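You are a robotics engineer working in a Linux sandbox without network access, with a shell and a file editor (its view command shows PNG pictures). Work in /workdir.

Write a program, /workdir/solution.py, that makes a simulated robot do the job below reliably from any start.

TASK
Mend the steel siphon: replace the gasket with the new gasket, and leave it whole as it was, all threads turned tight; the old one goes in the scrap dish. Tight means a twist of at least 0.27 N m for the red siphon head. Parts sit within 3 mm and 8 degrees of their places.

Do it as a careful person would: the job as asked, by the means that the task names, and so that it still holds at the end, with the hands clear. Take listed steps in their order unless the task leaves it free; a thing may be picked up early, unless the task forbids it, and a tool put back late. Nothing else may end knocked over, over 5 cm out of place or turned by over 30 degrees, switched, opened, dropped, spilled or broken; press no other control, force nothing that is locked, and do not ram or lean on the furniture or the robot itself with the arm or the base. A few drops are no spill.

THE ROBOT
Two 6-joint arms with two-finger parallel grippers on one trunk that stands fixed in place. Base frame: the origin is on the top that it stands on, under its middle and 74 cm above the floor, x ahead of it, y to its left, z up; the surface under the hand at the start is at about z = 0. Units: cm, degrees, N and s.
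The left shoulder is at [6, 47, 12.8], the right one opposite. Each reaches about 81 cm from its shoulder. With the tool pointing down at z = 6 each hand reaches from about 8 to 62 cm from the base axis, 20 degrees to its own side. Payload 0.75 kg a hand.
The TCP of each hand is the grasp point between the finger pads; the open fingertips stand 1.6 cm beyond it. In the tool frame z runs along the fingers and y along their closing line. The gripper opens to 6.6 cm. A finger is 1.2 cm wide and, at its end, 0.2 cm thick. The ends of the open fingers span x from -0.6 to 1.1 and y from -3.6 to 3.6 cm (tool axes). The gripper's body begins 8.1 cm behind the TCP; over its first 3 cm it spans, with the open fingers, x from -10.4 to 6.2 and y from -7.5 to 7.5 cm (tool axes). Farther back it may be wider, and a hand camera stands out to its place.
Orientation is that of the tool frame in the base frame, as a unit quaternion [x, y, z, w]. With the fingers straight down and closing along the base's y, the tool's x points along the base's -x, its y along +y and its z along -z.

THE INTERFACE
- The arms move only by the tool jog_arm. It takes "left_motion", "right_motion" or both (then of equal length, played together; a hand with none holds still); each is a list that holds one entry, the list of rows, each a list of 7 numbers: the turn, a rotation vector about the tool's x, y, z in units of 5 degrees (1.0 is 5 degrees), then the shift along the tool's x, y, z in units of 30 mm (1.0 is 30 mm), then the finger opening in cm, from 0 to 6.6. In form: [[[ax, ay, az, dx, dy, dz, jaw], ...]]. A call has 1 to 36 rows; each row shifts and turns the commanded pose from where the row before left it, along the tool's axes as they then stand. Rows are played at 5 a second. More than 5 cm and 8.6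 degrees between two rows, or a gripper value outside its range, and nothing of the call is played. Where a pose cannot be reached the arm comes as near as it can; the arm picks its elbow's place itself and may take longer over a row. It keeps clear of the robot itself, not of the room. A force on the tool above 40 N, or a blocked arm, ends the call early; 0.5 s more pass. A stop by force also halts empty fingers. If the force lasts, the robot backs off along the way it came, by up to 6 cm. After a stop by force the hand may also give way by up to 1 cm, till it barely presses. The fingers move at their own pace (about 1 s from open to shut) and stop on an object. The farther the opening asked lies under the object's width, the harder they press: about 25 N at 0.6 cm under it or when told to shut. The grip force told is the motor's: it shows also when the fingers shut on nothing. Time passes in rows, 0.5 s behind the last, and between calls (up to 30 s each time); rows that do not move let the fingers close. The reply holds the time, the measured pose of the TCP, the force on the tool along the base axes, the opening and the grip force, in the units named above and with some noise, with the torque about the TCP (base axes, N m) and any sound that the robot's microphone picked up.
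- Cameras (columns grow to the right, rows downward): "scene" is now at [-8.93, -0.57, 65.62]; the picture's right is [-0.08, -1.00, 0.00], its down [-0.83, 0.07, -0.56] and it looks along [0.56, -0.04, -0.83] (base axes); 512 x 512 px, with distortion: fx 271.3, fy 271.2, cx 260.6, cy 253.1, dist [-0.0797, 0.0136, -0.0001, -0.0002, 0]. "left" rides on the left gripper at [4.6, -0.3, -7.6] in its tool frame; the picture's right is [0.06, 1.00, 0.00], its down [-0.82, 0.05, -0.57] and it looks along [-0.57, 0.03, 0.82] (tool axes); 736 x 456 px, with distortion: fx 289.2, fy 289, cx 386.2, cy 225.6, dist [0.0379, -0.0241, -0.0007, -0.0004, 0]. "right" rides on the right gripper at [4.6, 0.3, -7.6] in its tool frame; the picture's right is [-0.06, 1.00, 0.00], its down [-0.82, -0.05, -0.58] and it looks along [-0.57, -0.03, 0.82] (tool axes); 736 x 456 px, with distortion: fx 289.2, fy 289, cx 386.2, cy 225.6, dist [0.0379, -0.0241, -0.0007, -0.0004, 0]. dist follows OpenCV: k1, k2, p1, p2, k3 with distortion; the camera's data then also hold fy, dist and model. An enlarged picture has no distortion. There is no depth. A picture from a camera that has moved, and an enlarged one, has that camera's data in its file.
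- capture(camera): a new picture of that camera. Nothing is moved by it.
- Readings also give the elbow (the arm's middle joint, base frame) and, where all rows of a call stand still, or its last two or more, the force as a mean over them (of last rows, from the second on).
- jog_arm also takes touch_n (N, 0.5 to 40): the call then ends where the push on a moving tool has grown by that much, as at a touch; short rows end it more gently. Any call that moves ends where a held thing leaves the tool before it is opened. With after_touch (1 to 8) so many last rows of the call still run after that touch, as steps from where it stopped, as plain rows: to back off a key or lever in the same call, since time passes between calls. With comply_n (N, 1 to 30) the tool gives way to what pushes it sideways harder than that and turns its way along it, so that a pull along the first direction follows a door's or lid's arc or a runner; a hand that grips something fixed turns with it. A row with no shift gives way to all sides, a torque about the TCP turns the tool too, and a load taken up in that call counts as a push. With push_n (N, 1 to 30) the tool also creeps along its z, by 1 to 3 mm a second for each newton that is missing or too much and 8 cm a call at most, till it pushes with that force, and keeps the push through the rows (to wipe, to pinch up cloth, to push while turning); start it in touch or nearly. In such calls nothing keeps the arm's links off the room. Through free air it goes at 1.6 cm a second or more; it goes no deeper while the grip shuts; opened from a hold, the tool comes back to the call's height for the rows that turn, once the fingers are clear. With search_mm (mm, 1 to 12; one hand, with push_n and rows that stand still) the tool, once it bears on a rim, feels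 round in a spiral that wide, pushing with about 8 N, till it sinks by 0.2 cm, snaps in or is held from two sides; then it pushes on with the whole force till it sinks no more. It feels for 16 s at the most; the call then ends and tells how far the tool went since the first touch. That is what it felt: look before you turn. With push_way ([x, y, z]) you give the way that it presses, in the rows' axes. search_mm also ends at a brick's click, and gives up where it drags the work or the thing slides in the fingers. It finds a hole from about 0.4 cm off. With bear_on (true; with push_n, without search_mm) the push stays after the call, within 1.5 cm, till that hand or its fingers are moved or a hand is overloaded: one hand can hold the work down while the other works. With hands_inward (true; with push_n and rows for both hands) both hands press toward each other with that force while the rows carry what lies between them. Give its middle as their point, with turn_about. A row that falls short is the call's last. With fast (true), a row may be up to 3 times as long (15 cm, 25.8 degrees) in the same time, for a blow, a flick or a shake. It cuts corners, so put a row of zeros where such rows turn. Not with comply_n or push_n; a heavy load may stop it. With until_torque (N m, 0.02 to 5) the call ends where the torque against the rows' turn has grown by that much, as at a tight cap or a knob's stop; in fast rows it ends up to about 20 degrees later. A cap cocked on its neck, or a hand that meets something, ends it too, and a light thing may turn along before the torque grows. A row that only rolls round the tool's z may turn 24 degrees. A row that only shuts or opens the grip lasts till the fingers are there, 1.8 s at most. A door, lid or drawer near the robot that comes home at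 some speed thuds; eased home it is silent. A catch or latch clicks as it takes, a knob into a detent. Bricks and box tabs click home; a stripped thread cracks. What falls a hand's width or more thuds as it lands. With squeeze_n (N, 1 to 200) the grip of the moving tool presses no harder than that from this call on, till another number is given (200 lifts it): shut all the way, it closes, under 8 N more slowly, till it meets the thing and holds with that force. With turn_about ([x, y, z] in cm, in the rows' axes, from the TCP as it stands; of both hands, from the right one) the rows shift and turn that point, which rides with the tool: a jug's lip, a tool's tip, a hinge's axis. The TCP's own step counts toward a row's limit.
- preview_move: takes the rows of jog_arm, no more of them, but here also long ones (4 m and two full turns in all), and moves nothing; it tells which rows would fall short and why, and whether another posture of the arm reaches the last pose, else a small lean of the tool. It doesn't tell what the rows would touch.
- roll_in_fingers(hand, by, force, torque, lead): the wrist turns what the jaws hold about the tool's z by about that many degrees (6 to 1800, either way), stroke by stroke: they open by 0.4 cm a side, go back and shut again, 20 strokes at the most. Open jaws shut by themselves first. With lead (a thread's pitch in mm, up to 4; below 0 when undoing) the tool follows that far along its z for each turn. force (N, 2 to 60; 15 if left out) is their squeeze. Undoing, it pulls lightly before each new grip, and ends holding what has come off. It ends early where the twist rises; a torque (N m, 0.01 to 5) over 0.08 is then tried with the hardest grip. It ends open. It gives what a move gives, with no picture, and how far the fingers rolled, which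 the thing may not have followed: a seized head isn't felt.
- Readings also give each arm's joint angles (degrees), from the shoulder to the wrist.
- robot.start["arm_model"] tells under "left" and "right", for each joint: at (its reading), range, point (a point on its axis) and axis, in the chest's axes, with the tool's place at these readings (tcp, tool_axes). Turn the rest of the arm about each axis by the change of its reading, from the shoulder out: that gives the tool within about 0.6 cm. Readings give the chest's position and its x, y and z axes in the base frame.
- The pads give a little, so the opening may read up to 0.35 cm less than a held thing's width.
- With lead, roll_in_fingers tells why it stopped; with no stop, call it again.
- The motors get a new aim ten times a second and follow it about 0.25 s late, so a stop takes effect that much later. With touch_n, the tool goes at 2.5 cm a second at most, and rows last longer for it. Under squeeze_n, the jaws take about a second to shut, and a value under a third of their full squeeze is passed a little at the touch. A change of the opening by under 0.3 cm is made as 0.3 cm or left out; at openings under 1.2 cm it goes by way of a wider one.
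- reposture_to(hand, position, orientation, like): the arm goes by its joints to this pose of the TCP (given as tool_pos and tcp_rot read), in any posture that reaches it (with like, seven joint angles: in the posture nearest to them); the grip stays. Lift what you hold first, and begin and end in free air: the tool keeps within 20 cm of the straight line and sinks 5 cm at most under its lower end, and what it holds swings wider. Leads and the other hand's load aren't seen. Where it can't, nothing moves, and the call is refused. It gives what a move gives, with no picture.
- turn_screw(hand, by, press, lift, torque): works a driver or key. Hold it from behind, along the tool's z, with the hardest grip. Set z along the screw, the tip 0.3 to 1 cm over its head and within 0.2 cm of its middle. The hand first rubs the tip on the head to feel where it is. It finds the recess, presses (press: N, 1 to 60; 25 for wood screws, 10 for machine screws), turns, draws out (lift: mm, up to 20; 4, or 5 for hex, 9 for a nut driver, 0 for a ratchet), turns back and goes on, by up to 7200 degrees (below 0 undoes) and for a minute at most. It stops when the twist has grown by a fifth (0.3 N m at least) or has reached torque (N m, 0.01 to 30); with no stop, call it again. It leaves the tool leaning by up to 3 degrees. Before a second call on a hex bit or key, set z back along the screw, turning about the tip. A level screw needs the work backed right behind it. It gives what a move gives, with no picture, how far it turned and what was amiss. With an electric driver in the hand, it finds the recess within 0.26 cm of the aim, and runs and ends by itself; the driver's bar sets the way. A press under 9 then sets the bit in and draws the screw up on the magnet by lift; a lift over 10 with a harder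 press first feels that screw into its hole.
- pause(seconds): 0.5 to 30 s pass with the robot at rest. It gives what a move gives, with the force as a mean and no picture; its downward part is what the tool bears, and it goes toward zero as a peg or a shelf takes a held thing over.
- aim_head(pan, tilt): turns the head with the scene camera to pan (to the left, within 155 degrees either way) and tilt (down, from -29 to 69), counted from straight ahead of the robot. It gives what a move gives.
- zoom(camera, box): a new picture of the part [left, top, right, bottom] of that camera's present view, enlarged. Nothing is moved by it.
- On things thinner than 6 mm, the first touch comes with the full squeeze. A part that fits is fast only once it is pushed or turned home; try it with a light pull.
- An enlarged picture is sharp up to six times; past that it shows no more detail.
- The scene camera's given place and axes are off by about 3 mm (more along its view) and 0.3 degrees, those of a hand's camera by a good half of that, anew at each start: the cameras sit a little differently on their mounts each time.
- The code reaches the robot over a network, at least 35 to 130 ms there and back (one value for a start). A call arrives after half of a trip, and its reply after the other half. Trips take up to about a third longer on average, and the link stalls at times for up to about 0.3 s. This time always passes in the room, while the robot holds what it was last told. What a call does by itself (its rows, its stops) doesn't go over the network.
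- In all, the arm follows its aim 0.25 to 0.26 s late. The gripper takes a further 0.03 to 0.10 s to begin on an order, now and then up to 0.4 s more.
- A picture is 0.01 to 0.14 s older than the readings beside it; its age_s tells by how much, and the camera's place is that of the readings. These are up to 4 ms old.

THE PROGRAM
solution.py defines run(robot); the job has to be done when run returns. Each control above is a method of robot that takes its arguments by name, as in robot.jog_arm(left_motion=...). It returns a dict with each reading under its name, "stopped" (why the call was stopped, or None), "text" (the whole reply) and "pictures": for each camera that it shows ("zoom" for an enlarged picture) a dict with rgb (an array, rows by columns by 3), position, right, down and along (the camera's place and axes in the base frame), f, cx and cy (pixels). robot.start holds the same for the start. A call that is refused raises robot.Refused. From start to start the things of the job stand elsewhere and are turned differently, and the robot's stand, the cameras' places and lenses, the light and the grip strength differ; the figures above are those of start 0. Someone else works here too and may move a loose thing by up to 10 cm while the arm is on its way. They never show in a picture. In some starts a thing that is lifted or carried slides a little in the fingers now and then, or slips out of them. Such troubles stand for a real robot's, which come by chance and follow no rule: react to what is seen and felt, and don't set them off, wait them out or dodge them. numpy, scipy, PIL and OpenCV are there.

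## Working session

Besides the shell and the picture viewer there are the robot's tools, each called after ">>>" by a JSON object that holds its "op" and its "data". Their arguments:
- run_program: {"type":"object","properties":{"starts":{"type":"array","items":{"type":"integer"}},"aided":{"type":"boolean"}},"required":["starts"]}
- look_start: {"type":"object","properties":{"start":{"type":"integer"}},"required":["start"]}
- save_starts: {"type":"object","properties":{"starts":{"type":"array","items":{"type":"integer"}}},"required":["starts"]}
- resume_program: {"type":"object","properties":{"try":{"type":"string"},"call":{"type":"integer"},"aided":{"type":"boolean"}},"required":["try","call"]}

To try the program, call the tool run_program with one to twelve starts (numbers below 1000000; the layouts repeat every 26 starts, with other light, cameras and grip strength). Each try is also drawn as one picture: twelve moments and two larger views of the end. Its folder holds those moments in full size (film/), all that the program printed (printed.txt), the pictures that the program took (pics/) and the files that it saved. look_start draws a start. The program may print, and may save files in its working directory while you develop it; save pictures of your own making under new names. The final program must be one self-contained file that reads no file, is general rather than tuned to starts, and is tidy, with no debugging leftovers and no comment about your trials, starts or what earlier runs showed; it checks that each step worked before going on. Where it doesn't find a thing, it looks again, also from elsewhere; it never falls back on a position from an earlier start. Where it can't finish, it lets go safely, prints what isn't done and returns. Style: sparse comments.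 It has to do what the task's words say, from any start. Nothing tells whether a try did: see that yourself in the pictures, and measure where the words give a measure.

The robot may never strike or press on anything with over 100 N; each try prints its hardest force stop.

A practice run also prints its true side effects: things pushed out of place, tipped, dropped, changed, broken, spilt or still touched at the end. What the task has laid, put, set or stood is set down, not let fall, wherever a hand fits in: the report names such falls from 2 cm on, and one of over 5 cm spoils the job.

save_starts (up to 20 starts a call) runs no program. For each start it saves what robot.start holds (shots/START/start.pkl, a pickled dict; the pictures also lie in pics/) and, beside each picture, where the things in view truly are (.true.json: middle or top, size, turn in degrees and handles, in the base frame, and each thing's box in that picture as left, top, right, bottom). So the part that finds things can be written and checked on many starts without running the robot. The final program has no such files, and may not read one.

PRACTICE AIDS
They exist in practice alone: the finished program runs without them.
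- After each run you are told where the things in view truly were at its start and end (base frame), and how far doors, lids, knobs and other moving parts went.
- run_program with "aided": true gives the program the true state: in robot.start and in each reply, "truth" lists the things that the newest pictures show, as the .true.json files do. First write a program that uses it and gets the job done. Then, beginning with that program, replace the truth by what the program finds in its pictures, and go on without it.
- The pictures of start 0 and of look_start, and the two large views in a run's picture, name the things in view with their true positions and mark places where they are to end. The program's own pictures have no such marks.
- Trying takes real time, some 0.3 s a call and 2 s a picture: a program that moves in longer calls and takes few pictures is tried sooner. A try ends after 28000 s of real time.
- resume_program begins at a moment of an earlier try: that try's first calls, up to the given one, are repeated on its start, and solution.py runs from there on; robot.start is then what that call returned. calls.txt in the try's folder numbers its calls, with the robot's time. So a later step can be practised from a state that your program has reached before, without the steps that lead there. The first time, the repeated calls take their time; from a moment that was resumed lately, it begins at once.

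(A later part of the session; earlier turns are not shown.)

View /workdir/pics/m.png

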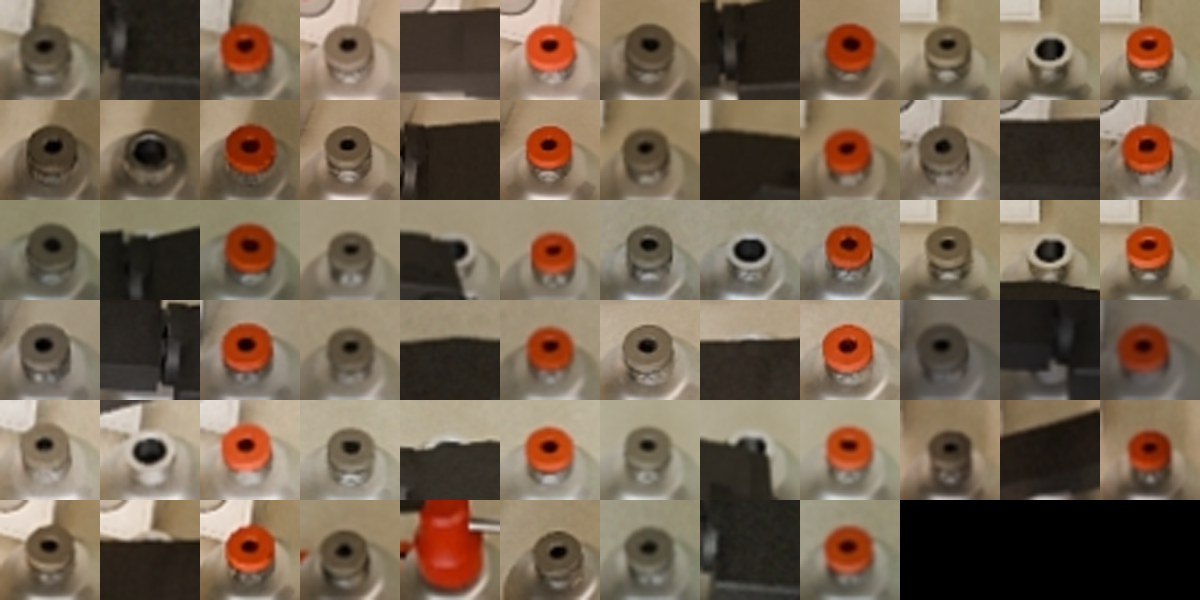

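```bash
cd /workdir; wc -l src/*.py; cat src/e_job.py
```

```text
  394 src/a_arm.py
  359 src/b_vis.py
   88 src/c_shapes.py
  293 src/d_world.py
  557 src/e_job.py
 1691 total


PINCH = np.array([0.33, 0, 1.3])  # the place on the pads that takes a gasket's flange
CONE, SKIRT = 5.0, 2.8  # heights of the grips on the head, for turning and for carrying
FIRM, TIGHT = 0.3, 0.5  # N m beyond the drag of the free thread; a weak grip slips between the two
ON_THREAD = (0, 0, 0.1, 0, 0, 10)
IN_NECK = (0.03, 0.03, 0.1, 0, 0, 0)
GASKET_IN_HAND = (0.25, 0.05, 0.25, 3, 5, 0)
TUBE_IN_HAND = (0.2, 0.05, 0.2, 0, 4, 2)
HEAD_IN_HAND = (0.2, 0.05, 0.3, 1, 3, 4)
ALL_ROUND = np.outer(sorted(range(-168, 181, 12), key=abs), np.eye(6)[5])
SLID = np.outer([0, 0.4, 0.8, -0.4, 1.3, -0.8], np.eye(6)[2])
SLID_OR_TURNED = np.vstack([SLID, ALL_ROUND[1:7]])
NARROW = 5.2  # an opening for a gasket in a tight place


class Job(World):
    def __init__(self, robot):
        super().__init__(robot)
        self.undone, self.off_centre, self.drag, self.retightened = 0.0, 0.0, [], False
        self.label = self.first_label = None
        self.mark = self.first_mark = None  # how the tight head is turned against the bottle's label

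    def steps(self):
        return [('finding the parts', self.survey), ('taking the head off', self.take_head_off),
                ('lifting the dip tube out', self.lift_tube), ('taking the old gasket out', self.take_old_gasket),
                ('fitting the new gasket', self.fit_new_gasket), ('putting the dip tube back', self.return_tube),
                ('putting the head on', self.put_head_on), ('tightening the head', self.tighten),
                ('putting the old gasket in the dish', self.scrap_old_gasket)]

    def survey(self):
        for arm in self.arms:
            arm.reposture(arm.q)
            arm.calibrate_camera()
        for arm in self.arms:
            self.rest(arm)
        self.link.call('aim_head', pan=8, tilt=60)
        self.head.put(self.bottle, UP * HEAD_TIGHT)
        view = self.overview()
        for thing in (self.bottle, self.head, self.dish, self.stand, self.new):
            if not self.spot(thing, view) and thing is not self.stand:
                self.find(thing)
        self.map_table(view)

    # Taking and setting down

    def grasp_pose(self, thing, R):
        if thing is self.head:
            return thing.at + UP * SKIRT, R
        return thing.at + UP * ((1.3 if thing.on else 1.05) + 0.4 * norm(R[:2, 2])) - R @ PINCH, R

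    def plan_grasp(self, arm, thing, ignored=()):
        """The best posture for a grasp, from ever wider choices."""
        if thing is self.head:
            # Only one way round lets the wrist set the head on the bottle as it stood.
            side = 180 * (abs(wrap(self.first_mark + self.label - arm.azimuth(self.bottle.p))) > 90)
            across, tilts = thing.yaw + side + np.array([0, -12, 12, -24, 24]), range(-20, 21, 5)
            choices = [(across[:1], [0], 0.8), (across, [0], 0.8), (across, tilts, 0.25), (across + 180, tilts, 0.25)]
        elif thing.on:
            choices = [(range(0, 360, 15), [0], 0.8), (range(0, 360, 5), [0], 0.25)]
        else:
            choices = [(range(0, 360, 15), range(-30, 31, 15), 0.8), (range(0, 360, 5), range(-35, 36, 5), 0.25)]
        for azimuths, tilts, least in choices:
            poses = [self.grasp_pose(thing, tool_axes(azimuth, 90 - tilt)) for azimuth in azimuths for tilt in tilts]
            with suppress(Miss):
                return self.plan(arm, poses, (thing, *ignored), self.opening(thing), least=least)
        raise Miss(f'the {arm.side} hand cannot get at the {thing.name}')

    def opening(self, thing):
        return OPEN if thing is self.head or thing.on else NARROW

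    def grasp(self, arm, thing, ignored=()):
        """Comes down on a thing, measuring it twice on the way, and shuts the fingers on it."""
        big = thing is self.head
        q = self.plan_grasp(arm, thing, ignored)
        R, planned = arm.chain.pose(q)[1], thing.at
        arm.grip(self.opening(thing))
        self.travel(arm, arm.backed(q, 10 if big else 6))
        for distance, reach in ((8 if big else 2.5, 3), (0, 1)):
            arm.settle(0.1)
            yaw = thing.yaw
            if big:
                self.gauge([arm.look()], {thing: thing.play(LOOSE)}, reach, 0.7, ALL_ROUND)
            else:
                self.gauge([arm.look()], {thing: IN_NECK if thing.on else thing.play(LOOSE)}, reach, 0.45)
            if norm(thing.at - planned) > 2.5 or abs(wrap(thing.yaw - yaw)) > 20:
                raise Miss(f'the {thing.name} has been moved')
            p, R = self.grasp_pose(thing, turn(UP * (thing.yaw - yaw)) @ R)
            arm.line(p - distance * R[:, 2], R, speed=5)
        arm.settle()
        self.shut(arm, thing, 200 if big else 18)
        arm.hold(thing)
        if not big:
            thing.squash = np.diag([1, arm.gap / 3.7, 1])

    @staticmethod
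    def shut(arm, thing, squeeze=200):
        arm.grip(0, squeeze)
        if not -0.6 < arm.gap - thing.width < 0.3:
            gap = arm.gap
            arm.release()
            arm.back(3)
            raise Miss(f'the fingers shut to {gap:.1f} cm, not on the {thing.name}')

    def locate(self, thing):
        if thing.p is None or thing not in self.look_round():
            self.find(thing)

    def retrieve(self, thing, height):
        """Looks for a thing that has slipped: first at its place on the bottle, then on the table."""
        if thing.p is None:
            self.rest(self.right if thing is self.tube else self.left)
            self.look_round()
            thing.put(self.bottle, UP * height)
            if not self.spot(thing, self.overview(self.bottle.p + UP * 12, 14)):
                thing.on = thing.p = None
                if thing is self.tube:
                    raise Miss('the dip tube is neither in the hand nor in the bottle')
                self.find(thing)

    def pick(self, arm, thing):
        if arm.held is not thing:
            self.locate(thing)
            self.grasp(arm, thing)
            arm.back(6)

    def plan_carry(self, arm, place, yaws=range(0, 360, 15), **options):
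        return self.plan(arm, [arm.carrying(place, yaw) for yaw in yaws], **options)

    @staticmethod
    def yaw_at(arm, q):
        """How the held thing is turned at the true joint angles q."""
        return heading(arm.chain.pose(q)[1] @ arm.held.R[:, 0])

    def set_down(self, arm, place, q):
        thing, yaw = arm.held, self.yaw_at(arm, q)
        self.travel(arm, arm.backed(q, 6))
        arm.settle(0.1)
        spread, guesses = (HEAD_IN_HAND, SLID_OR_TURNED) if thing is self.head else (GASKET_IN_HAND, SLID)
        view = arm.look()
        self.gauge([view, self.overview(place)], {thing: spread}, 1, 0.5, guesses)
        if self.over_dish(place):
            self.gauge([view], {self.dish: self.dish.play(LOOSE)}, 1.5, 0.45)
            if norm((self.dish.p - place) * FLAT) > 2:
                raise Miss('the dish has been moved')
        arm.line(*arm.carrying(place + UP * 1.2, yaw), speed=5)
        if not arm.lower(place[2]):
            raise Miss(f'the {thing.name} met nothing to stand on')
        thing.put(None, thing.at * FLAT + UP * place[2], thing.yaw)
        arm.release()
        arm.back(8)

    def park(self, arm, takers):
        """Sets the held thing down where the takers can get it again."""
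        thing = arm.held
        self.look_round()
        for least in (1.5, 0.8):
            for place in self.free_places(arm, takers, 13 if thing is self.head else 9):
                standing = copy(thing)
                standing.put(None, place)
                try:
                    q = self.plan_carry(arm, place, least=least)
                    for taker in set(takers) - {arm}:
                        self.plan(taker, [self.grasp_pose(standing, tool_axes(azimuth)) for azimuth in range(0, 360, 15)])
                except Miss:
                    continue
                self.tried.append(place)
                return self.set_down(arm, place, q)
        raise Miss(f'there is no free place for the {thing.name}')

    # The thread

    def gauge_head(self, way):
        """Measures from above how far the head is undone; gives the hand's heading that leaves most to turn that way."""
        arm, head = self.left, self.head
        head.p = UP * np.clip(HEAD_TIGHT + PITCH * self.undone / 360, HEAD_TIGHT, HEAD_LOOSE)
        azimuth = arm.azimuth(head.at)
        for reach in (4, 1.5) if arm.doubt()[0] > 0.2 * MISREADING[0] else (1.5,):
            facing = azimuth + way * (wrap(way * (head.yaw - azimuth) + 35, 180) - 35)
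            p = head.at + UP * 11.5
            self.travel(arm, self.plan(arm, [(p, arm.leaned(p, tool_axes(facing)))]))
            arm.settle(0.1)
            self.gauge([arm.look()], {head: ON_THREAD}, reach, 0.7, ALL_ROUND)
        self.label = self.label_heading()
        if self.mark is None:
            self.align_scene()
            self.first_label = self.label
            self.mark = self.first_mark = head.yaw - self.label
        self.undone += wrap(head.yaw - self.label - self.mark - self.undone)
        return facing + wrap(head.yaw - facing, 180)

    def seize_head(self, way, height):
        """Grips the head across its lever for turning it that way (1 undoes); gives how far the wrist can then turn."""
        arm, head = self.left, self.head
        facing = self.gauge_head(way)
        R = tool_axes(facing)
        for above in (8.5, height):
            p = head.at + UP * above + R[:, 0] * self.off_centre * (way > 0)
            arm.line(p, arm.leaned(p, R), speed=6)
        arm.settle()
        self.shut(arm, head)
        return 100 - way * wrap(facing - arm.azimuth(head.at))

    def turn_head(self, degrees):
        self.left.roll(degrees)
        self.head.R = turn(UP * degrees) @ self.head.R
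        self.undone += degrees

    def leave_head(self):
        self.left.press(0)
        self.left.release()
        self.left.back(6.5)

    def take_head_off(self):
        """The bottle stands loose, so the hand presses it on the table whenever it turns the head."""
        arm, head = self.left, self.head
        self.look_round()
        self.retrieve(head, HEAD_LOOSE)
        if head.on is self.bottle:
            for _ in range(12):
                if self.undone > THREAD + 5:
                    break
                stroke = min(self.seize_head(1, CONE), THREAD + 15 - self.undone)
                p, R = arm.frame()
                arm.press(20 if self.undone < 40 else 14)
                self.turn_head(stroke)
                if stroke > 150:
                    # An off-centre grip rocks the bottle; it shows in how far half a turn pushes the hand aside.
                    self.off_centre = np.clip(self.off_centre + 0.35 * (arm.at - p) @ R[:, 0], -0.6, 0.6)
                self.leave_head()
            self.seize_head(1, SKIRT)
            start = arm.at[2]
            arm.step(UP * 0.3, speed=2)
            self.turn_head(15)
            arm.step(UP * 0.9, speed=2, rest=2)
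            free = arm.at[2] > start + 0.6
            if free:
                arm.step(UP * 1.5, speed=2)
            if not free or self.bottle_lifted():
                arm.step(UP * (start - arm.goal[0][2]), speed=2)
                self.leave_head()
                self.undone -= 360
                raise Miss('the head is still on its thread')
            head.p = head.p + UP * (arm.at[2] - start)
            arm.hold(head)
            if self.tube.p is None:
                self.tube.put(self.bottle, UP * FLANGE)
                self.old.put(self.bottle, UP * SEAT)
            arm.back(7, speed=4)
        if arm.held:
            self.park(arm, [arm])
        self.rest(arm)
        self.locate(head)

    def put_head_on(self):
        """The thread takes where the head is set down, so it is set down turned as it stood when tight."""
        arm, head = self.left, self.head
        if head.p is None:
            self.retrieve(head, HEAD_LOOSE)
            self.mark, self.undone = head.yaw - self.label, THREAD
        if head.on is self.bottle:
            return
        self.go(self.right, self.folded(self.right, True))
        self.locate(self.bottle)
        self.label = self.label_heading()
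        self.pick(arm, head)
        if head.at[1] < self.bottle.p[1] + 5:
            self.rest(arm)  # makes way for the right hand, whose camera watches the fit
        self.go_level(*self.level_pose(15, 23.5))
        yaw, between = self.first_mark + self.label, self.bottle.p + UP * (FLANGE + 3.2)
        try:
            q = self.plan_carry(arm, self.bottle.p + UP * HEAD_LOOSE, [yaw], ignored=(self.bottle, self.tube, self.new))
        except Miss:
            # An awkward grasp is taken anew at a freer place.
            self.park(arm, [arm])
            raise
        self.travel(arm, arm.raised(q, FLANGE + 9))
        for height in (FLANGE + 5.2, FLANGE + 2.0, FLANGE + 1.3):
            arm.settle()
            views = [arm.look(), self.closeup(self.right, between, 7), self.overview(between, 9)]
            self.gauge(views, {head: HEAD_IN_HAND, self.tube: IN_NECK}, 1.2, 0.55, SLID_OR_TURNED)
            arm.line(*arm.carrying(self.bottle.p + UP * height, yaw), speed=3)
        arm.settle()
        arm.line(*arm.carrying(self.bottle.p + UP * HEAD_LOOSE, yaw), speed=2, rest=2)
        if arm.lag() < 1.2:
            arm.press(9)
        if arm.lag() > 0.6:
            arm.press(0)
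            arm.back(7, speed=4)
            raise Miss('the head did not go over the dip tube')
        self.right.back(7)
        stroke = 100 + (arm.aim + arm.offsets)[5]
        poses = [arm.carrying(self.bottle.p + UP * HEAD_LOOSE, yaw - stroke * k / 3) for k in (1, 2, 3)]
        self.mark, self.undone, arm.held = yaw - self.label, THREAD - stroke, None
        head.put(self.bottle, UP * HEAD_LOOSE, yaw - stroke)
        for pose in poses:
            arm.line(*pose)
        self.leave_head()

    def tighten(self):
        arm = self.left
        self.rest(self.right)
        self.look_round()
        for _ in range(12):
            stroke = self.seize_head(-1, CONE)
            arm.press(20 if self.undone < stroke + 40 else 14)
            twist, firm = 0.0, 0
            while stroke > 1 and firm < 4:
                degrees = min(stroke, 4 if twist > 0.12 else np.clip(self.undone - 35, 6, 65))
                self.turn_head(-degrees)
                stroke -= degrees
                if self.undone > 60 or not self.drag:
                    self.drag.append(arm.twist())
                twist = arm.twist() - np.median(self.drag)
                firm += 4 if twist > TIGHT else twist > FIRM
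            self.leave_head()
            if firm >= 4:
                break
        else:
            raise Miss('the head did not come tight')
        self.gauge_head(-1)
        if self.undone > 100:
            self.take_head_off()
            self.put_head_on()
            raise Miss('the head jammed on its thread and was put on anew')
        if self.undone > 5 and not self.retightened:
            self.retightened = True
            raise Miss('the head is short of its tight place')
        drift = wrap(self.label - self.first_label)
        if drift > 18:
            # With its weight eased, the bottle turns back with its tight head.
            stroke = self.seize_head(-1, CONE)
            arm.press(-3)
            self.turn_head(-min(drift, stroke))
            self.leave_head()
            self.gauge_head(-1)
        self.rest(arm)

    # The dip tube, with its valve and spring

    def closeup(self, arm, point, radius):
        return arm.look(arm.camera.carried(*arm.frame()).box(point, radius))

    def level_pose(self, short, height):
        """The right hand level, pointing at the bottle's axis from that far off."""
        R = tool_axes(self.right.azimuth(self.bottle.p) + 25, 15, 180)
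        return self.bottle.p + UP * height - short * R[:, 2], R

    def go_level(self, p, R):
        q = self.right.chain.posture(p, R, LEVEL_WRIST)
        if q is None:
            raise Miss('the right hand cannot reach the bottle')
        self.go(self.right, q)

    def lift_tube(self):
        arm, tube = self.right, self.tube
        self.retrieve(tube, FLANGE)
        if arm.held is not tube:
            self.look_round()
            arm.grip(OPEN)
            self.go_level(*self.level_pose(9, FLANGE + 1))
            for short, reach in ((4, 4), (0.5, 1)):
                arm.settle(0.1)
                self.gauge([arm.look()], {tube: IN_NECK}, reach)
                arm.line(*self.level_pose(short, FLANGE + 0.75), speed=4)
            arm.settle()
            self.shut(arm, tube)
            arm.hold(tube)
            arm.step(UP * 1.5, speed=3)
        arm.step(UP * (FLANGE + 17.5 - tube.at[2]), speed=5)
        self.gauge([arm.look(), self.overview(self.bottle.p + UP * 25)], {tube: TUBE_IN_HAND, self.old: IN_NECK}, least=0.4)
        arm.swing(arm.aim - 40 * np.eye(6)[0], speed=15)

    def return_tube(self):
        arm, tube = self.right, self.tube
        self.rest(self.left)
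        self.retrieve(tube, FLANGE)
        if tube.on is self.bottle:
            return
        self.look_round()
        R = self.level_pose(0, 0)[1]
        yaw = heading(R @ tube.R[:, 0])
        top = self.bottle.p + UP * (FLANGE + 15)
        q = arm.chain.posture(*arm.carrying(top + UP * 2.5, yaw), LEVEL_WRIST)
        if q is None:
            raise Miss('the right hand cannot reach the bottle')
        arm.swing(q - arm.offsets, speed=15)
        gasket = {thing: IN_NECK for thing in (self.old, self.new) if thing.on is self.bottle}
        for attempt in range(5):
            arm.settle()
            views = [arm.look(), self.overview(self.bottle.p + UP * 26, 12)]
            self.gauge(views, {tube: TUBE_IN_HAND, **gasket}, 1.0 if attempt == 0 else 0, 0.45)
            p, R = tube.frame()
            if attempt and norm((p - 15 * R[:, 2] - self.bottle.p) * FLAT) < 0.1:
                break
            arm.line(*arm.carrying(self.bottle.p + UP * (FLANGE + 15.5), yaw), speed=3)
        arm.line(*arm.carrying(self.bottle.p + UP * (FLANGE + 14.5), yaw), speed=2, rest=1)
        for radius in (0.35, 0.6, 0.9):
            if arm.lag() > 0.1:
                arm.stir(radius)
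        for depth in (1.1, 2.5):
            arm.line(*arm.carrying(self.bottle.p + UP * (FLANGE + 15 - depth), yaw), speed=2, rest=1)
            if arm.lag() > 0.4:
                arm.step(UP * (depth + 2), speed=3)
                raise Miss('the dip tube missed the hole')
        arm.line(*arm.carrying(self.bottle.p + UP * (FLANGE + 1), yaw), speed=4)
        arm.lower(FLANGE)
        tube.put(self.bottle, UP * FLANGE)
        arm.release()
        arm.back(6)
        self.gauge([arm.look()], {tube: (0.05, 0.05, 0.4, 0, 0, 0)})

    # The gaskets

    def take_old_gasket(self):
        arm, old = self.left, self.old
        self.retrieve(old, SEAT)
        if old.on is self.bottle:
            self.look_round()
            self.grasp(arm, old, [self.bottle])
            start, pull = arm.at[2], 2.0
            for _ in range(24):
                # The gasket is worked out with a pull that stays under the bottle's weight.
                arm.press(-pull)
                arm.wiggle(16)
                rise = arm.at[2] - start
                if rise > 0.85:
                    arm.step(UP * 2, speed=3)
                    break
                pull += np.clip(0.7 * (arm.told('ft_force')[2] + 4.5), -4, 2) + 2 * (rise > 0.5)
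            arm.press(0)
            if rise <= 0.85 or self.bottle_lifted():
                arm.step(UP * (start + 0.3 - arm.goal[0][2]), speed=2)
                old.put(self.bottle, UP * SEAT)
                arm.release()
                raise Miss('the old gasket did not come out')
            arm.back(4)
        if arm.held:
            self.park(arm, self.arms)

    def fit_new_gasket(self):
        arm, new = self.left, self.new
        self.retrieve(new, SEAT + 0.3)
        if new.on is not self.bottle:
            self.pick(arm, new)
            rim = self.bottle.p + UP * RIM
            q = self.plan_carry(arm, rim + UP, gap=arm.gap, watched=rim)
            yaw = self.yaw_at(arm, q)
            aside = -2.5 * unit((arm.chain.pose(q)[1] @ arm.camera.p + 0.01 * arm.chain.pose(q)[1][:, 0]) * FLAT)
            self.travel(arm, arm.chain.solve(*arm.carrying(rim + 2.5 * UP + aside, yaw), q))
            for reach, height in ((2.5, 0.7), (0, 0.3)):
                arm.settle()
                views = [arm.look(), self.overview(rim - 7 * UP, 13)]
                self.gauge(views, {new: GASKET_IN_HAND, self.bottle: self.bottle.play(STEADY)}, reach, 0.45)
                arm.line(*arm.carrying(self.bottle.p + UP * (RIM + height), yaw), speed=3)
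            arm.settle()
            arm.line(*arm.carrying(self.bottle.p + UP * (SEAT - 0.1), yaw), speed=1.5)
            arm.wiggle(8)
            new.put(self.bottle, UP * (SEAT + 0.2))
            arm.release()
            arm.back(4)
        self.seat(new)

    def seat(self, gasket):
        """Presses a gasket home with the fingertips."""
        arm = self.left
        R = arm.chain.pose(self.plan_grasp(arm, gasket, [self.bottle]))[1]
        top = lambda height: self.bottle.p + UP * (FLANGE + height) - R @ [0.3, 0, 1.67]
        self.travel(arm, arm.chain.posture(top(3), R))
        arm.settle(0.1)
        self.gauge([arm.look()], {gasket: (0.1, 0.1, 0.3, 3, 3, 0)})
        arm.grip(2.2)
        arm.line(top(0.9), R, speed=4)
        arm.settle()
        arm.line(top(0), R, speed=2)
        for newtons in range(10, 27, 4):
            arm.press(newtons)
            if norm(arm.told('ft_force')) > 29:
                break
        arm.press(0)
        arm.back(3)
        arm.grip(OPEN)
        gasket.put(self.bottle, UP * SEAT)
        self.gauge([arm.look(), self.overview(self.bottle.p + UP * 11, 13)], {gasket: (0.03, 0.03, 0.3, 2, 2, 0)})
        if gasket.p[2] > SEAT + 0.3:
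            raise Miss('the new gasket is not home')

    def scrap_old_gasket(self):
        arm, old = self.right, self.old
        self.locate(self.dish)
        if arm.held is not old:
            self.pass_over(old)
        self.pick(arm, old)
        place = self.dish.p + UP * DISH_FLOOR
        self.set_down(arm, place, self.plan_carry(arm, place))
        self.rest(arm)
        if all(norm((patch - place) * FLAT) > 2.5 for patch in self.overview(place, 10).blobs(*old.patch)):
            raise Miss('the old gasket is not in the dish')

    def pass_over(self, thing):
        """Has the left hand bring a thing nearer if the right hand cannot get at it."""
        if not self.left.held:
            self.locate(thing)
            with suppress(Miss):
                self.plan_grasp(self.right, thing)
                return
        self.pick(self.left, thing)
        self.park(self.left, self.arms)
        self.rest(self.left)

    # Trouble

    def recover(self):
        """Frees the hands of whatever they were working on, and brings them into open air."""
        for arm in self.arms:
            with suppress(Miss):
                if arm.load.any():
                    arm.press(0)
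                if not arm.held and arm.gap < OPEN - 0.3:
                    arm.release()
                    arm.back(4)
                arm.line(*arm.chain.pose(arm.raised(arm.aim + arm.offsets, TRAVEL_HEIGHT)), speed=6)
                arm.reposture(arm.q)
            arm.gauged_at = None
        for arm in self.arms:
            with suppress(Miss):
                if not arm.held:
                    self.rest(arm)

    def give_up(self):
        """Puts down what the hands still hold."""
        for arm in self.arms * 3:
            if arm.held:
                with suppress(Miss):
                    if arm.held is self.tube:
                        self.return_tube()
                    else:
                        self.park(arm, [arm])
                self.recover()


def run(robot):
    job = Job(robot)
    steps = job.steps()
    for done, (name, step) in enumerate(steps):
        for _ in range(6):
            try:
                step()
                break
            except Miss as miss:
                print(f'While {name}: {miss}.')
                job.recover()
        else:
            job.give_up()
            print('Not done:', ', '.join(name for name, _ in steps[done:]) + '.')
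            return
    print('The gasket is replaced, the head is tight and the old gasket is in the dish.')
```

```bash
cd /workdir; cat src/d_world.py
```

```text
LOOSE, STEADY = 1.0, 0.3  # how far a thing on the table may be from where it was seen
SCENE = (0.2,) * 6
TRAVEL_HEIGHT = 31.0
LEVEL_WRIST = (-80, -35)  # forearm roll and wrist bend for a level hand with its camera on top


class World:
    """Knows where the things are, measures them in pictures and finds free ways between them."""

    def __init__(self, robot):
        self.link = Link(robot)
        self.left, self.right = self.arms = self.link.arms
        self.bottle = Thing('bottle', BOTTLE, ('blue', 0, 5, 50))
        self.head = Thing('head', HEAD, ('red', 4, 12, 50), range(0, 360, 30), width=5.1)
        self.tube = Thing('dip tube', TUBE, width=3.5)
        self.old = Thing('old gasket', [gasket_shape('grey')], ('hole', 1.4, 0.3, 4), width=3.2)
        self.new = Thing('new gasket', [gasket_shape('red')], ('red', 1.2, 4, 20), width=3.2)
        self.stand = Thing('tube stand', STAND, ('wood', 2, 30, 120))
        self.dish = Thing('scrap dish', DISH, ('blue', 1.5, 70, 220), range(0, 180, 30))
        self.things = [self.bottle, self.head, self.tube, self.old, self.new, self.stand, self.dish]
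        self.fixtures = [(shape, np.zeros(3), EYE) for shape in MAST]
        self.fixtures += [(ARM_BASE, arm.chain.points[0] * FLAT, EYE) for arm in self.arms]
        self.clutter = self.bare = self.hidden = np.zeros((0, 3))
        self.tried = []
        self.scene, self.scene_error = View(robot.start['pictures']['scene']), np.zeros(3)

    def known(self):
        return [thing for thing in self.things if thing.p is not None]

    def overview(self, point=None, radius=14):
        """A picture of the scene camera, enlarged around a point if one is given."""
        view = self.link.picture('scene', None if point is None else self.scene.box(point, radius))
        view.p = view.p - self.scene_error
        if point is None:
            self.scene = view
        return view

    def match(self, views, things, sought, spreads, reach, guess=np.zeros(6)):
        """Fits the poses in `spreads` to pictures; gives their changes and the worst agreement among the sought.

        The search begins with the first sought thing shifted and turned by `guess`.
        """
        owners = [thing for thing in things for _ in thing.shapes]
        robot = {arm: arm.bodies(arm.q + arm.offsets, arm.gap) for arm in self.arms}
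        covers = [[body for arm in self.arms if arm is not view.arm for body in robot[arm]] for view in views]
        guess = np.outer([owner is next(iter(sought)) for owner in spreads], guess)

        def model(x):
            changes = dict(zip(spreads, guess + x.reshape(-1, 6)))
            bodies = [body for thing in things for body in thing.bodies(changes)]
            placed = [view.arm.placed(view, changes.get(view.arm, 0)) if view.arm
                      else view.shifted(changes.get(view, np.zeros(6))) for view in views]
            return [(view, bodies + cover) for view, cover in zip(placed, covers)]

        spread = np.concatenate(list(spreads.values()), dtype=float)
        groups = {thing: [k for k, owner in enumerate(owners) if owner is thing] for thing in things}
        x = rough_fit(model, spread, [groups[thing] for thing in things if thing in spreads], reach) if reach else None
        x, agreeing, wanted = fit(model, spread, x=x)
        agreement = min(agreeing[groups[thing]].sum() / max(wanted[groups[thing]].sum(), 14) for thing in sought)
        return dict(zip(spreads, guess + x.reshape(-1, 6))), agreement

    def gauge(self, views, sought, reach=1.0, least=0.55, guesses=(np.zeros(6),)):
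        """Measures the sought things (thing: spread), and with them the arms' offsets."""
        spreads = {thing: thing.play(STEADY) for thing in self.known() if thing.on is None}
        spreads.update({thing.on: thing.on.doubt() for thing in sought if thing.on in self.arms})
        for view in views:
            spreads[view.arm or view] = view.arm.doubt() if view.arm else SCENE
        best = None, 0
        for guess in guesses:
            match = self.match(views, self.known(), sought, {**spreads, **sought}, reach, guess)
            if best[0] is None or match[1] > best[1] + 0.03:
                best = match
            if best[1] > 0.78:
                break
        if best[1] < least:
            raise Miss(f'the {" and the ".join(thing.name for thing in sought)} did not show as expected')
        for owner, change in best[0].items():
            if owner not in views:
                owner.adopt(change)

    def spot(self, thing, view):
        """Looks for a thing all over one picture."""
        before, best = (thing.on, thing.p, thing.R), (-np.inf, None, None)
        others = [other for other in self.known() if other is not thing]
        for p in [thing.p] if thing.on else self.candidates(thing, view, others):
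            moved = 0 if before[1] is None else norm(p - before[1])
            for yaw in thing.yaws:
                thing.put(thing.on, p, yaw)
                spreads = {thing: (0, 0, 0, 0, 0, 15), view: SCENE} if thing.on else {thing: thing.play(LOOSE)}
                changes, agreement = self.match([view], [thing] + others, [thing], spreads, 0 if thing.on else 2.5)
                if agreement > 0.7 and agreement - 0.005 * moved > best[0]:
                    thing.adopt(changes[thing])
                    best = agreement - 0.005 * moved, thing.p, thing.R
        thing.on, thing.p, thing.R = before if best[1] is None else (thing.on, *best[1:])
        return best[1] is not None

    def candidates(self, thing, view, others):
        """Places within reach where a patch of the thing's colour shows that nothing else accounts for."""
        view = view.arm.placed(view) if view.arm else view
        others = [other for other in others if other is not self.dish and other.on is not thing]
        bodies = self.fixtures + [body for other in others for body in other.bodies()]
        bodies += [body for arm in self.arms for body in arm.bodies(arm.q + arm.offsets, arm.gap)]
        for patch in view.blobs(*thing.patch):
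            p = patch * FLAT + UP * DISH_FLOOR * (thing is not self.dish and self.over_dish(patch))
            near = p[0] > -16 and abs(p[1]) < 60 and min(norm((p - arm.chain.shoulder) * FLAT) for arm in self.arms) < 72
            bare = not np.any(np.linalg.norm(self.clutter - p, axis=1) < 2)
            covered = stuff_at(view, bodies, view.project([patch]))[1][0] < norm(patch - view.p)
            if near and bare and not covered and all(norm(p - other.p) > 3.2 for other in others if other.on is None):
                yield p

    def over_dish(self, p):
        return self.dish.p is not None and bool(np.all(abs((p - self.dish.p) @ self.dish.R)[:2] < (6, 4.5)))

    def viewpoints(self):
        yield self.overview()
        free = [arm for arm in self.arms if arm.held is not self.tube]
        for arm in free:
            self.rest(arm)
        yield self.overview()
        if self.bottle.p is not None:
            yield self.overview(self.bottle.p, 25)
        for arm in free:
            inward = -np.sign(arm.chain.shoulder[1])
            for distance, azimuth in ((42, 45), (42, 75), (26, 75), (26, 30)):
                p = arm.chain.shoulder * FLAT + distance * toward(inward * azimuth) + UP * TRAVEL_HEIGHT
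                with suppress(Miss):
                    self.travel(arm, self.plan(arm, [(p, tool_axes(inward * azimuth))]))
                    yield arm.look()
            self.rest(arm)

    def find(self, thing):
        """Looks for a thing with the scene camera, and then from above with the hands' cameras."""
        for view in self.viewpoints():
            if self.spot(thing, view):
                if view.arm:
                    with suppress(Miss):
                        self.gauge([view], {thing: thing.play(3 * LOOSE)}, 4)
                    self.rest(view.arm)
                return
        raise Miss(f'the {thing.name} was not found')

    def look_round(self):
        """Notes what has been moved on the table; gives the things that were seen."""
        view, seen = self.overview(), []
        for thing in self.known():
            if thing.on is None:
                agreement = self.match([view], self.known(), [thing], {thing: thing.play(STEADY), view: SCENE}, 0)[1]
                if agreement > 0.7 or self.spot(thing, view):
                    seen.append(thing)
        return seen

    def sight_bottle(self, spread):
        """A close view of the bottle from the scene camera, and how far from its known place it shows there."""
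        view = self.overview(self.bottle.p + UP * 8)
        changes, agreement = self.match([view], self.known(), [self.bottle], {self.bottle: spread, view: SCENE}, 2.0)
        if agreement < 0.4:
            raise Miss('the bottle did not show as expected')
        return view.shifted(changes[view]), changes[self.bottle][:3]

    def align_scene(self):
        """Shifts the scene camera, and what it has found, to agree with where a hand has measured the bottle."""
        shift = self.sight_bottle(self.bottle.play(LOOSE))[1]
        self.scene_error = self.scene_error + shift
        for thing in self.known():
            if thing.on is None and thing is not self.bottle:
                thing.p = thing.p - shift

    def bottle_lifted(self):
        """Whether the bottle has come up with what was lifted off it."""
        return self.sight_bottle((0.15, 0.15, 2, 0, 0, 0))[1][2] > 1.2

    def label_heading(self):
        """Which way the bottle's label faces; a hand may hide one end of it."""
        view, shift = self.sight_bottle(self.bottle.play(LOOSE))
        view = view.moved(view.p - shift, view.R)
        angles = heading(view.p - self.bottle.p) + np.arange(-70, 71)
        points = [[self.bottle.p + 5.22 * toward(angle) + UP * z for z in np.arange(5, 10, 0.25)] for angle in angles]
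        u, v = np.clip(view.project(points).round().astype(int), 0, view.size - 1).T
        blue, seen = view.mask('blue')[v, u].mean(0) > 0.25, view.mask('black')[v, u].mean(0) < 0.3
        middles = np.arange(angles[0] - 30, angles[-1] + 30)
        misfit = ((abs(angles - middles[:, None]) < LABEL / 2) != blue) @ seen.astype(int)
        best = middles[misfit <= misfit.min() + 1]
        if (blue & seen).sum() < 20 or np.ptp(best) > 12:
            raise Miss("the bottle's label did not show")
        return best.mean()

    def map_table(self, view):
        """Notes where the table is seen to be bare, where something unknown stands, and what the siphon hides."""
        light = view.smooth.mean(2)
        dark = (view.smooth / view.table).max(2) < 0.5
        robot = cv2.dilate(cv2.morphologyEx(dark.astype(np.uint8), cv2.MORPH_OPEN, square(7)), square(17)) > 0
        edges = cv2.erode(light, square(5)) < 0.72 * cv2.dilate(light, square(5))
        lines = light < 0.87 * cv2.morphologyEx(light, cv2.MORPH_CLOSE, square(7))
        edges, lines = (cv2.dilate(mask.astype(np.uint8), square(7)) > 0 for mask in (edges, lines))
        cells = np.mgrid[-12:66:1.5, -66:72:1.5, 0:1].reshape(3, -1).T
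        uv = view.project(cells)
        near = np.vstack([np.zeros(2)] + [size * toward(angle)[:2] for size in (4, 8, 12) for angle in range(0, 360, 45)])
        behind = {thing: np.any([stuff_at(view, thing.bodies(), uv + d)[0] != '' for d in near], axis=0)
                  for thing in self.known()}
        u, v = np.clip(uv.round().astype(int), 0, view.size - 1).T
        unseen = robot[v, u] | ~view.shows(uv) | np.any(list(behind.values()), axis=0)
        self.clutter, self.bare = cells[lines[v, u] & ~unseen], cells[~edges[v, u] & ~unseen]
        self.hidden = cells[(behind[self.bottle] | behind[self.head]) & (cells[:, 0] > self.bottle.p[0] + 8)]

    def obstacles(self, arm, ignored=()):
        """Points on everything that an arm has to keep clear of."""
        other = self.right if arm is self.left else self.left
        bodies = self.fixtures + other.bodies(other.q + other.offsets, other.gap)
        bodies += [body for thing in self.known() if thing not in ignored and thing.on is not arm for body in thing.bodies()]
        return np.vstack([surface(bodies)] + [self.clutter + UP * z for z in (2, 8, 14, 20, 26)])

    @staticmethod
    def clearance(arm, q, gap, points):
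        bodies = arm.bodies(q, gap)[:-1]
        over_table = min((shape.corners @ axes.T + p)[:, 2].min() for shape, p, axes in bodies[2:])
        points = points[np.linalg.norm(points - bodies[0][1], axis=1) < 45]
        return min(over_table + 0.5, *(shape.distance((points - p) @ axes) for shape, p, axes in bodies))

    def plan(self, arm, poses, ignored=(), gap=OPEN, watched=None, least=0.8):
        """The true joint angles for the best of some poses: roomy, upright, and leaving a point in the scene camera's view."""
        points, ranked, best = self.obstacles(arm, ignored), [], (-np.inf, None)
        for p, R in poses:
            q = arm.chain.posture(p, R)
            if q is None or q[4] < 15 or abs(q[5]) > 135:
                continue
            cost = abs(q[5]) / 120 + abs(q[3]) / 60 + 5 * np.sqrt(max(1 + R[2, 2], 0))
            if watched is not None:
                uv = self.scene.project([watched + 2 * toward(angle) + UP * z for angle in range(0, 360, 60) for z in (-2, 0, 2)])
                cost += 4 * np.mean(stuff_at(self.scene, arm.bodies(arm.backed(q, 2), gap), uv)[0] != '')
            room = self.clearance(arm, q, gap, points)
            if room > least:
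                ranked.append((min(room, 3.5) - cost, cost, q))
        for score, cost, q in sorted(ranked, key=lambda entry: -entry[0]):
            if score <= best[0]:
                break
            above = arm.backed(q, 6)
            way = [q, arm.backed(q, 3)] + [arm.raised(above, z) for z in np.linspace(0, TRAVEL_HEIGHT, 8)]
            room = min(self.clearance(arm, step, gap, points) for step in way)
            if room > least and min(room, 3.5) - cost > best[0]:
                best = min(room, 3.5) - cost, q
        if best[1] is None:
            raise Miss(f'the {arm.side} hand has no free way to its goal')
        return best[1]

    def free_places(self, arm, takers, room):
        """Bare places on the table, those with most room and in easy reach of the takers first."""
        x, y, _ = self.bare.T
        cells = self.bare[(x > -4) & (x < self.bottle.p[0] + 8) & (abs(y) < 50)]
        points = np.vstack([self.obstacles(arm), self.hidden])
        free = KDTree(points[points[:, 2] < 19, :2]).query(cells[:, :2])[0]
        score = np.minimum(free, room) - 0.4 * np.maximum(4 - cells[:, 0], 0)
        for taker in takers:
            distance = np.linalg.norm((cells - taker.chain.shoulder) * FLAT, axis=1)
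            easy = 42 if len(takers) == 1 else 52
            score -= (0.4 if taker is arm else 0.2) * np.maximum(distance - easy, 0) + 0.4 * np.maximum(28 - distance, 0)
        score -= 0.02 * np.linalg.norm(cells - self.bottle.p, axis=1) + 100 * (free < 0.55 * room)
        for place in self.tried:
            score -= 5 * (np.linalg.norm(cells - place, axis=1) < 8)
        for _ in range(12):
            if score.max() < -50:
                break
            place = cells[np.argmax(score)]
            yield place
            score[np.linalg.norm(cells - place, axis=1) < 3.5] = -100

    def travel(self, arm, q):
        """Goes up, over everything and down to the true joint angles q."""
        start, end = arm.raised(arm.aim + arm.offsets, TRAVEL_HEIGHT), arm.raised(q, TRAVEL_HEIGHT)
        arm.line(*arm.chain.pose(start))
        if start[4] * end[4] < 0:
            # Rows cannot take the wrist through its straight posture.
            level, down = self.folded(arm, True), self.folded(arm)
            for via in [level, 0.45 * level + 0.55 * down, down][::int(np.sign(end[4]))]:
                (arm.swing if via[4] * arm.aim[4] > 0 else arm.reposture)(via - arm.offsets)
        arm.swing(end - arm.offsets)
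        arm.line(*arm.chain.pose(q))

    @staticmethod
    def folded(arm, level=False):
        """The arm's place of rest ahead of its shoulder, with the hand pointing down or level."""
        p = arm.chain.shoulder * FLAT + UP * 34
        if level:
            return arm.chain.posture(p + 38 * toward(15), tool_axes(40, 15, 180), LEVEL_WRIST)
        return arm.chain.posture(p + 24 * toward(0), tool_axes(0))

    def go(self, arm, q):
        if np.abs(q - arm.aim - arm.offsets).max() > 5:
            self.travel(arm, q)

    def rest(self, arm):
        self.go(arm, self.folded(arm))
```

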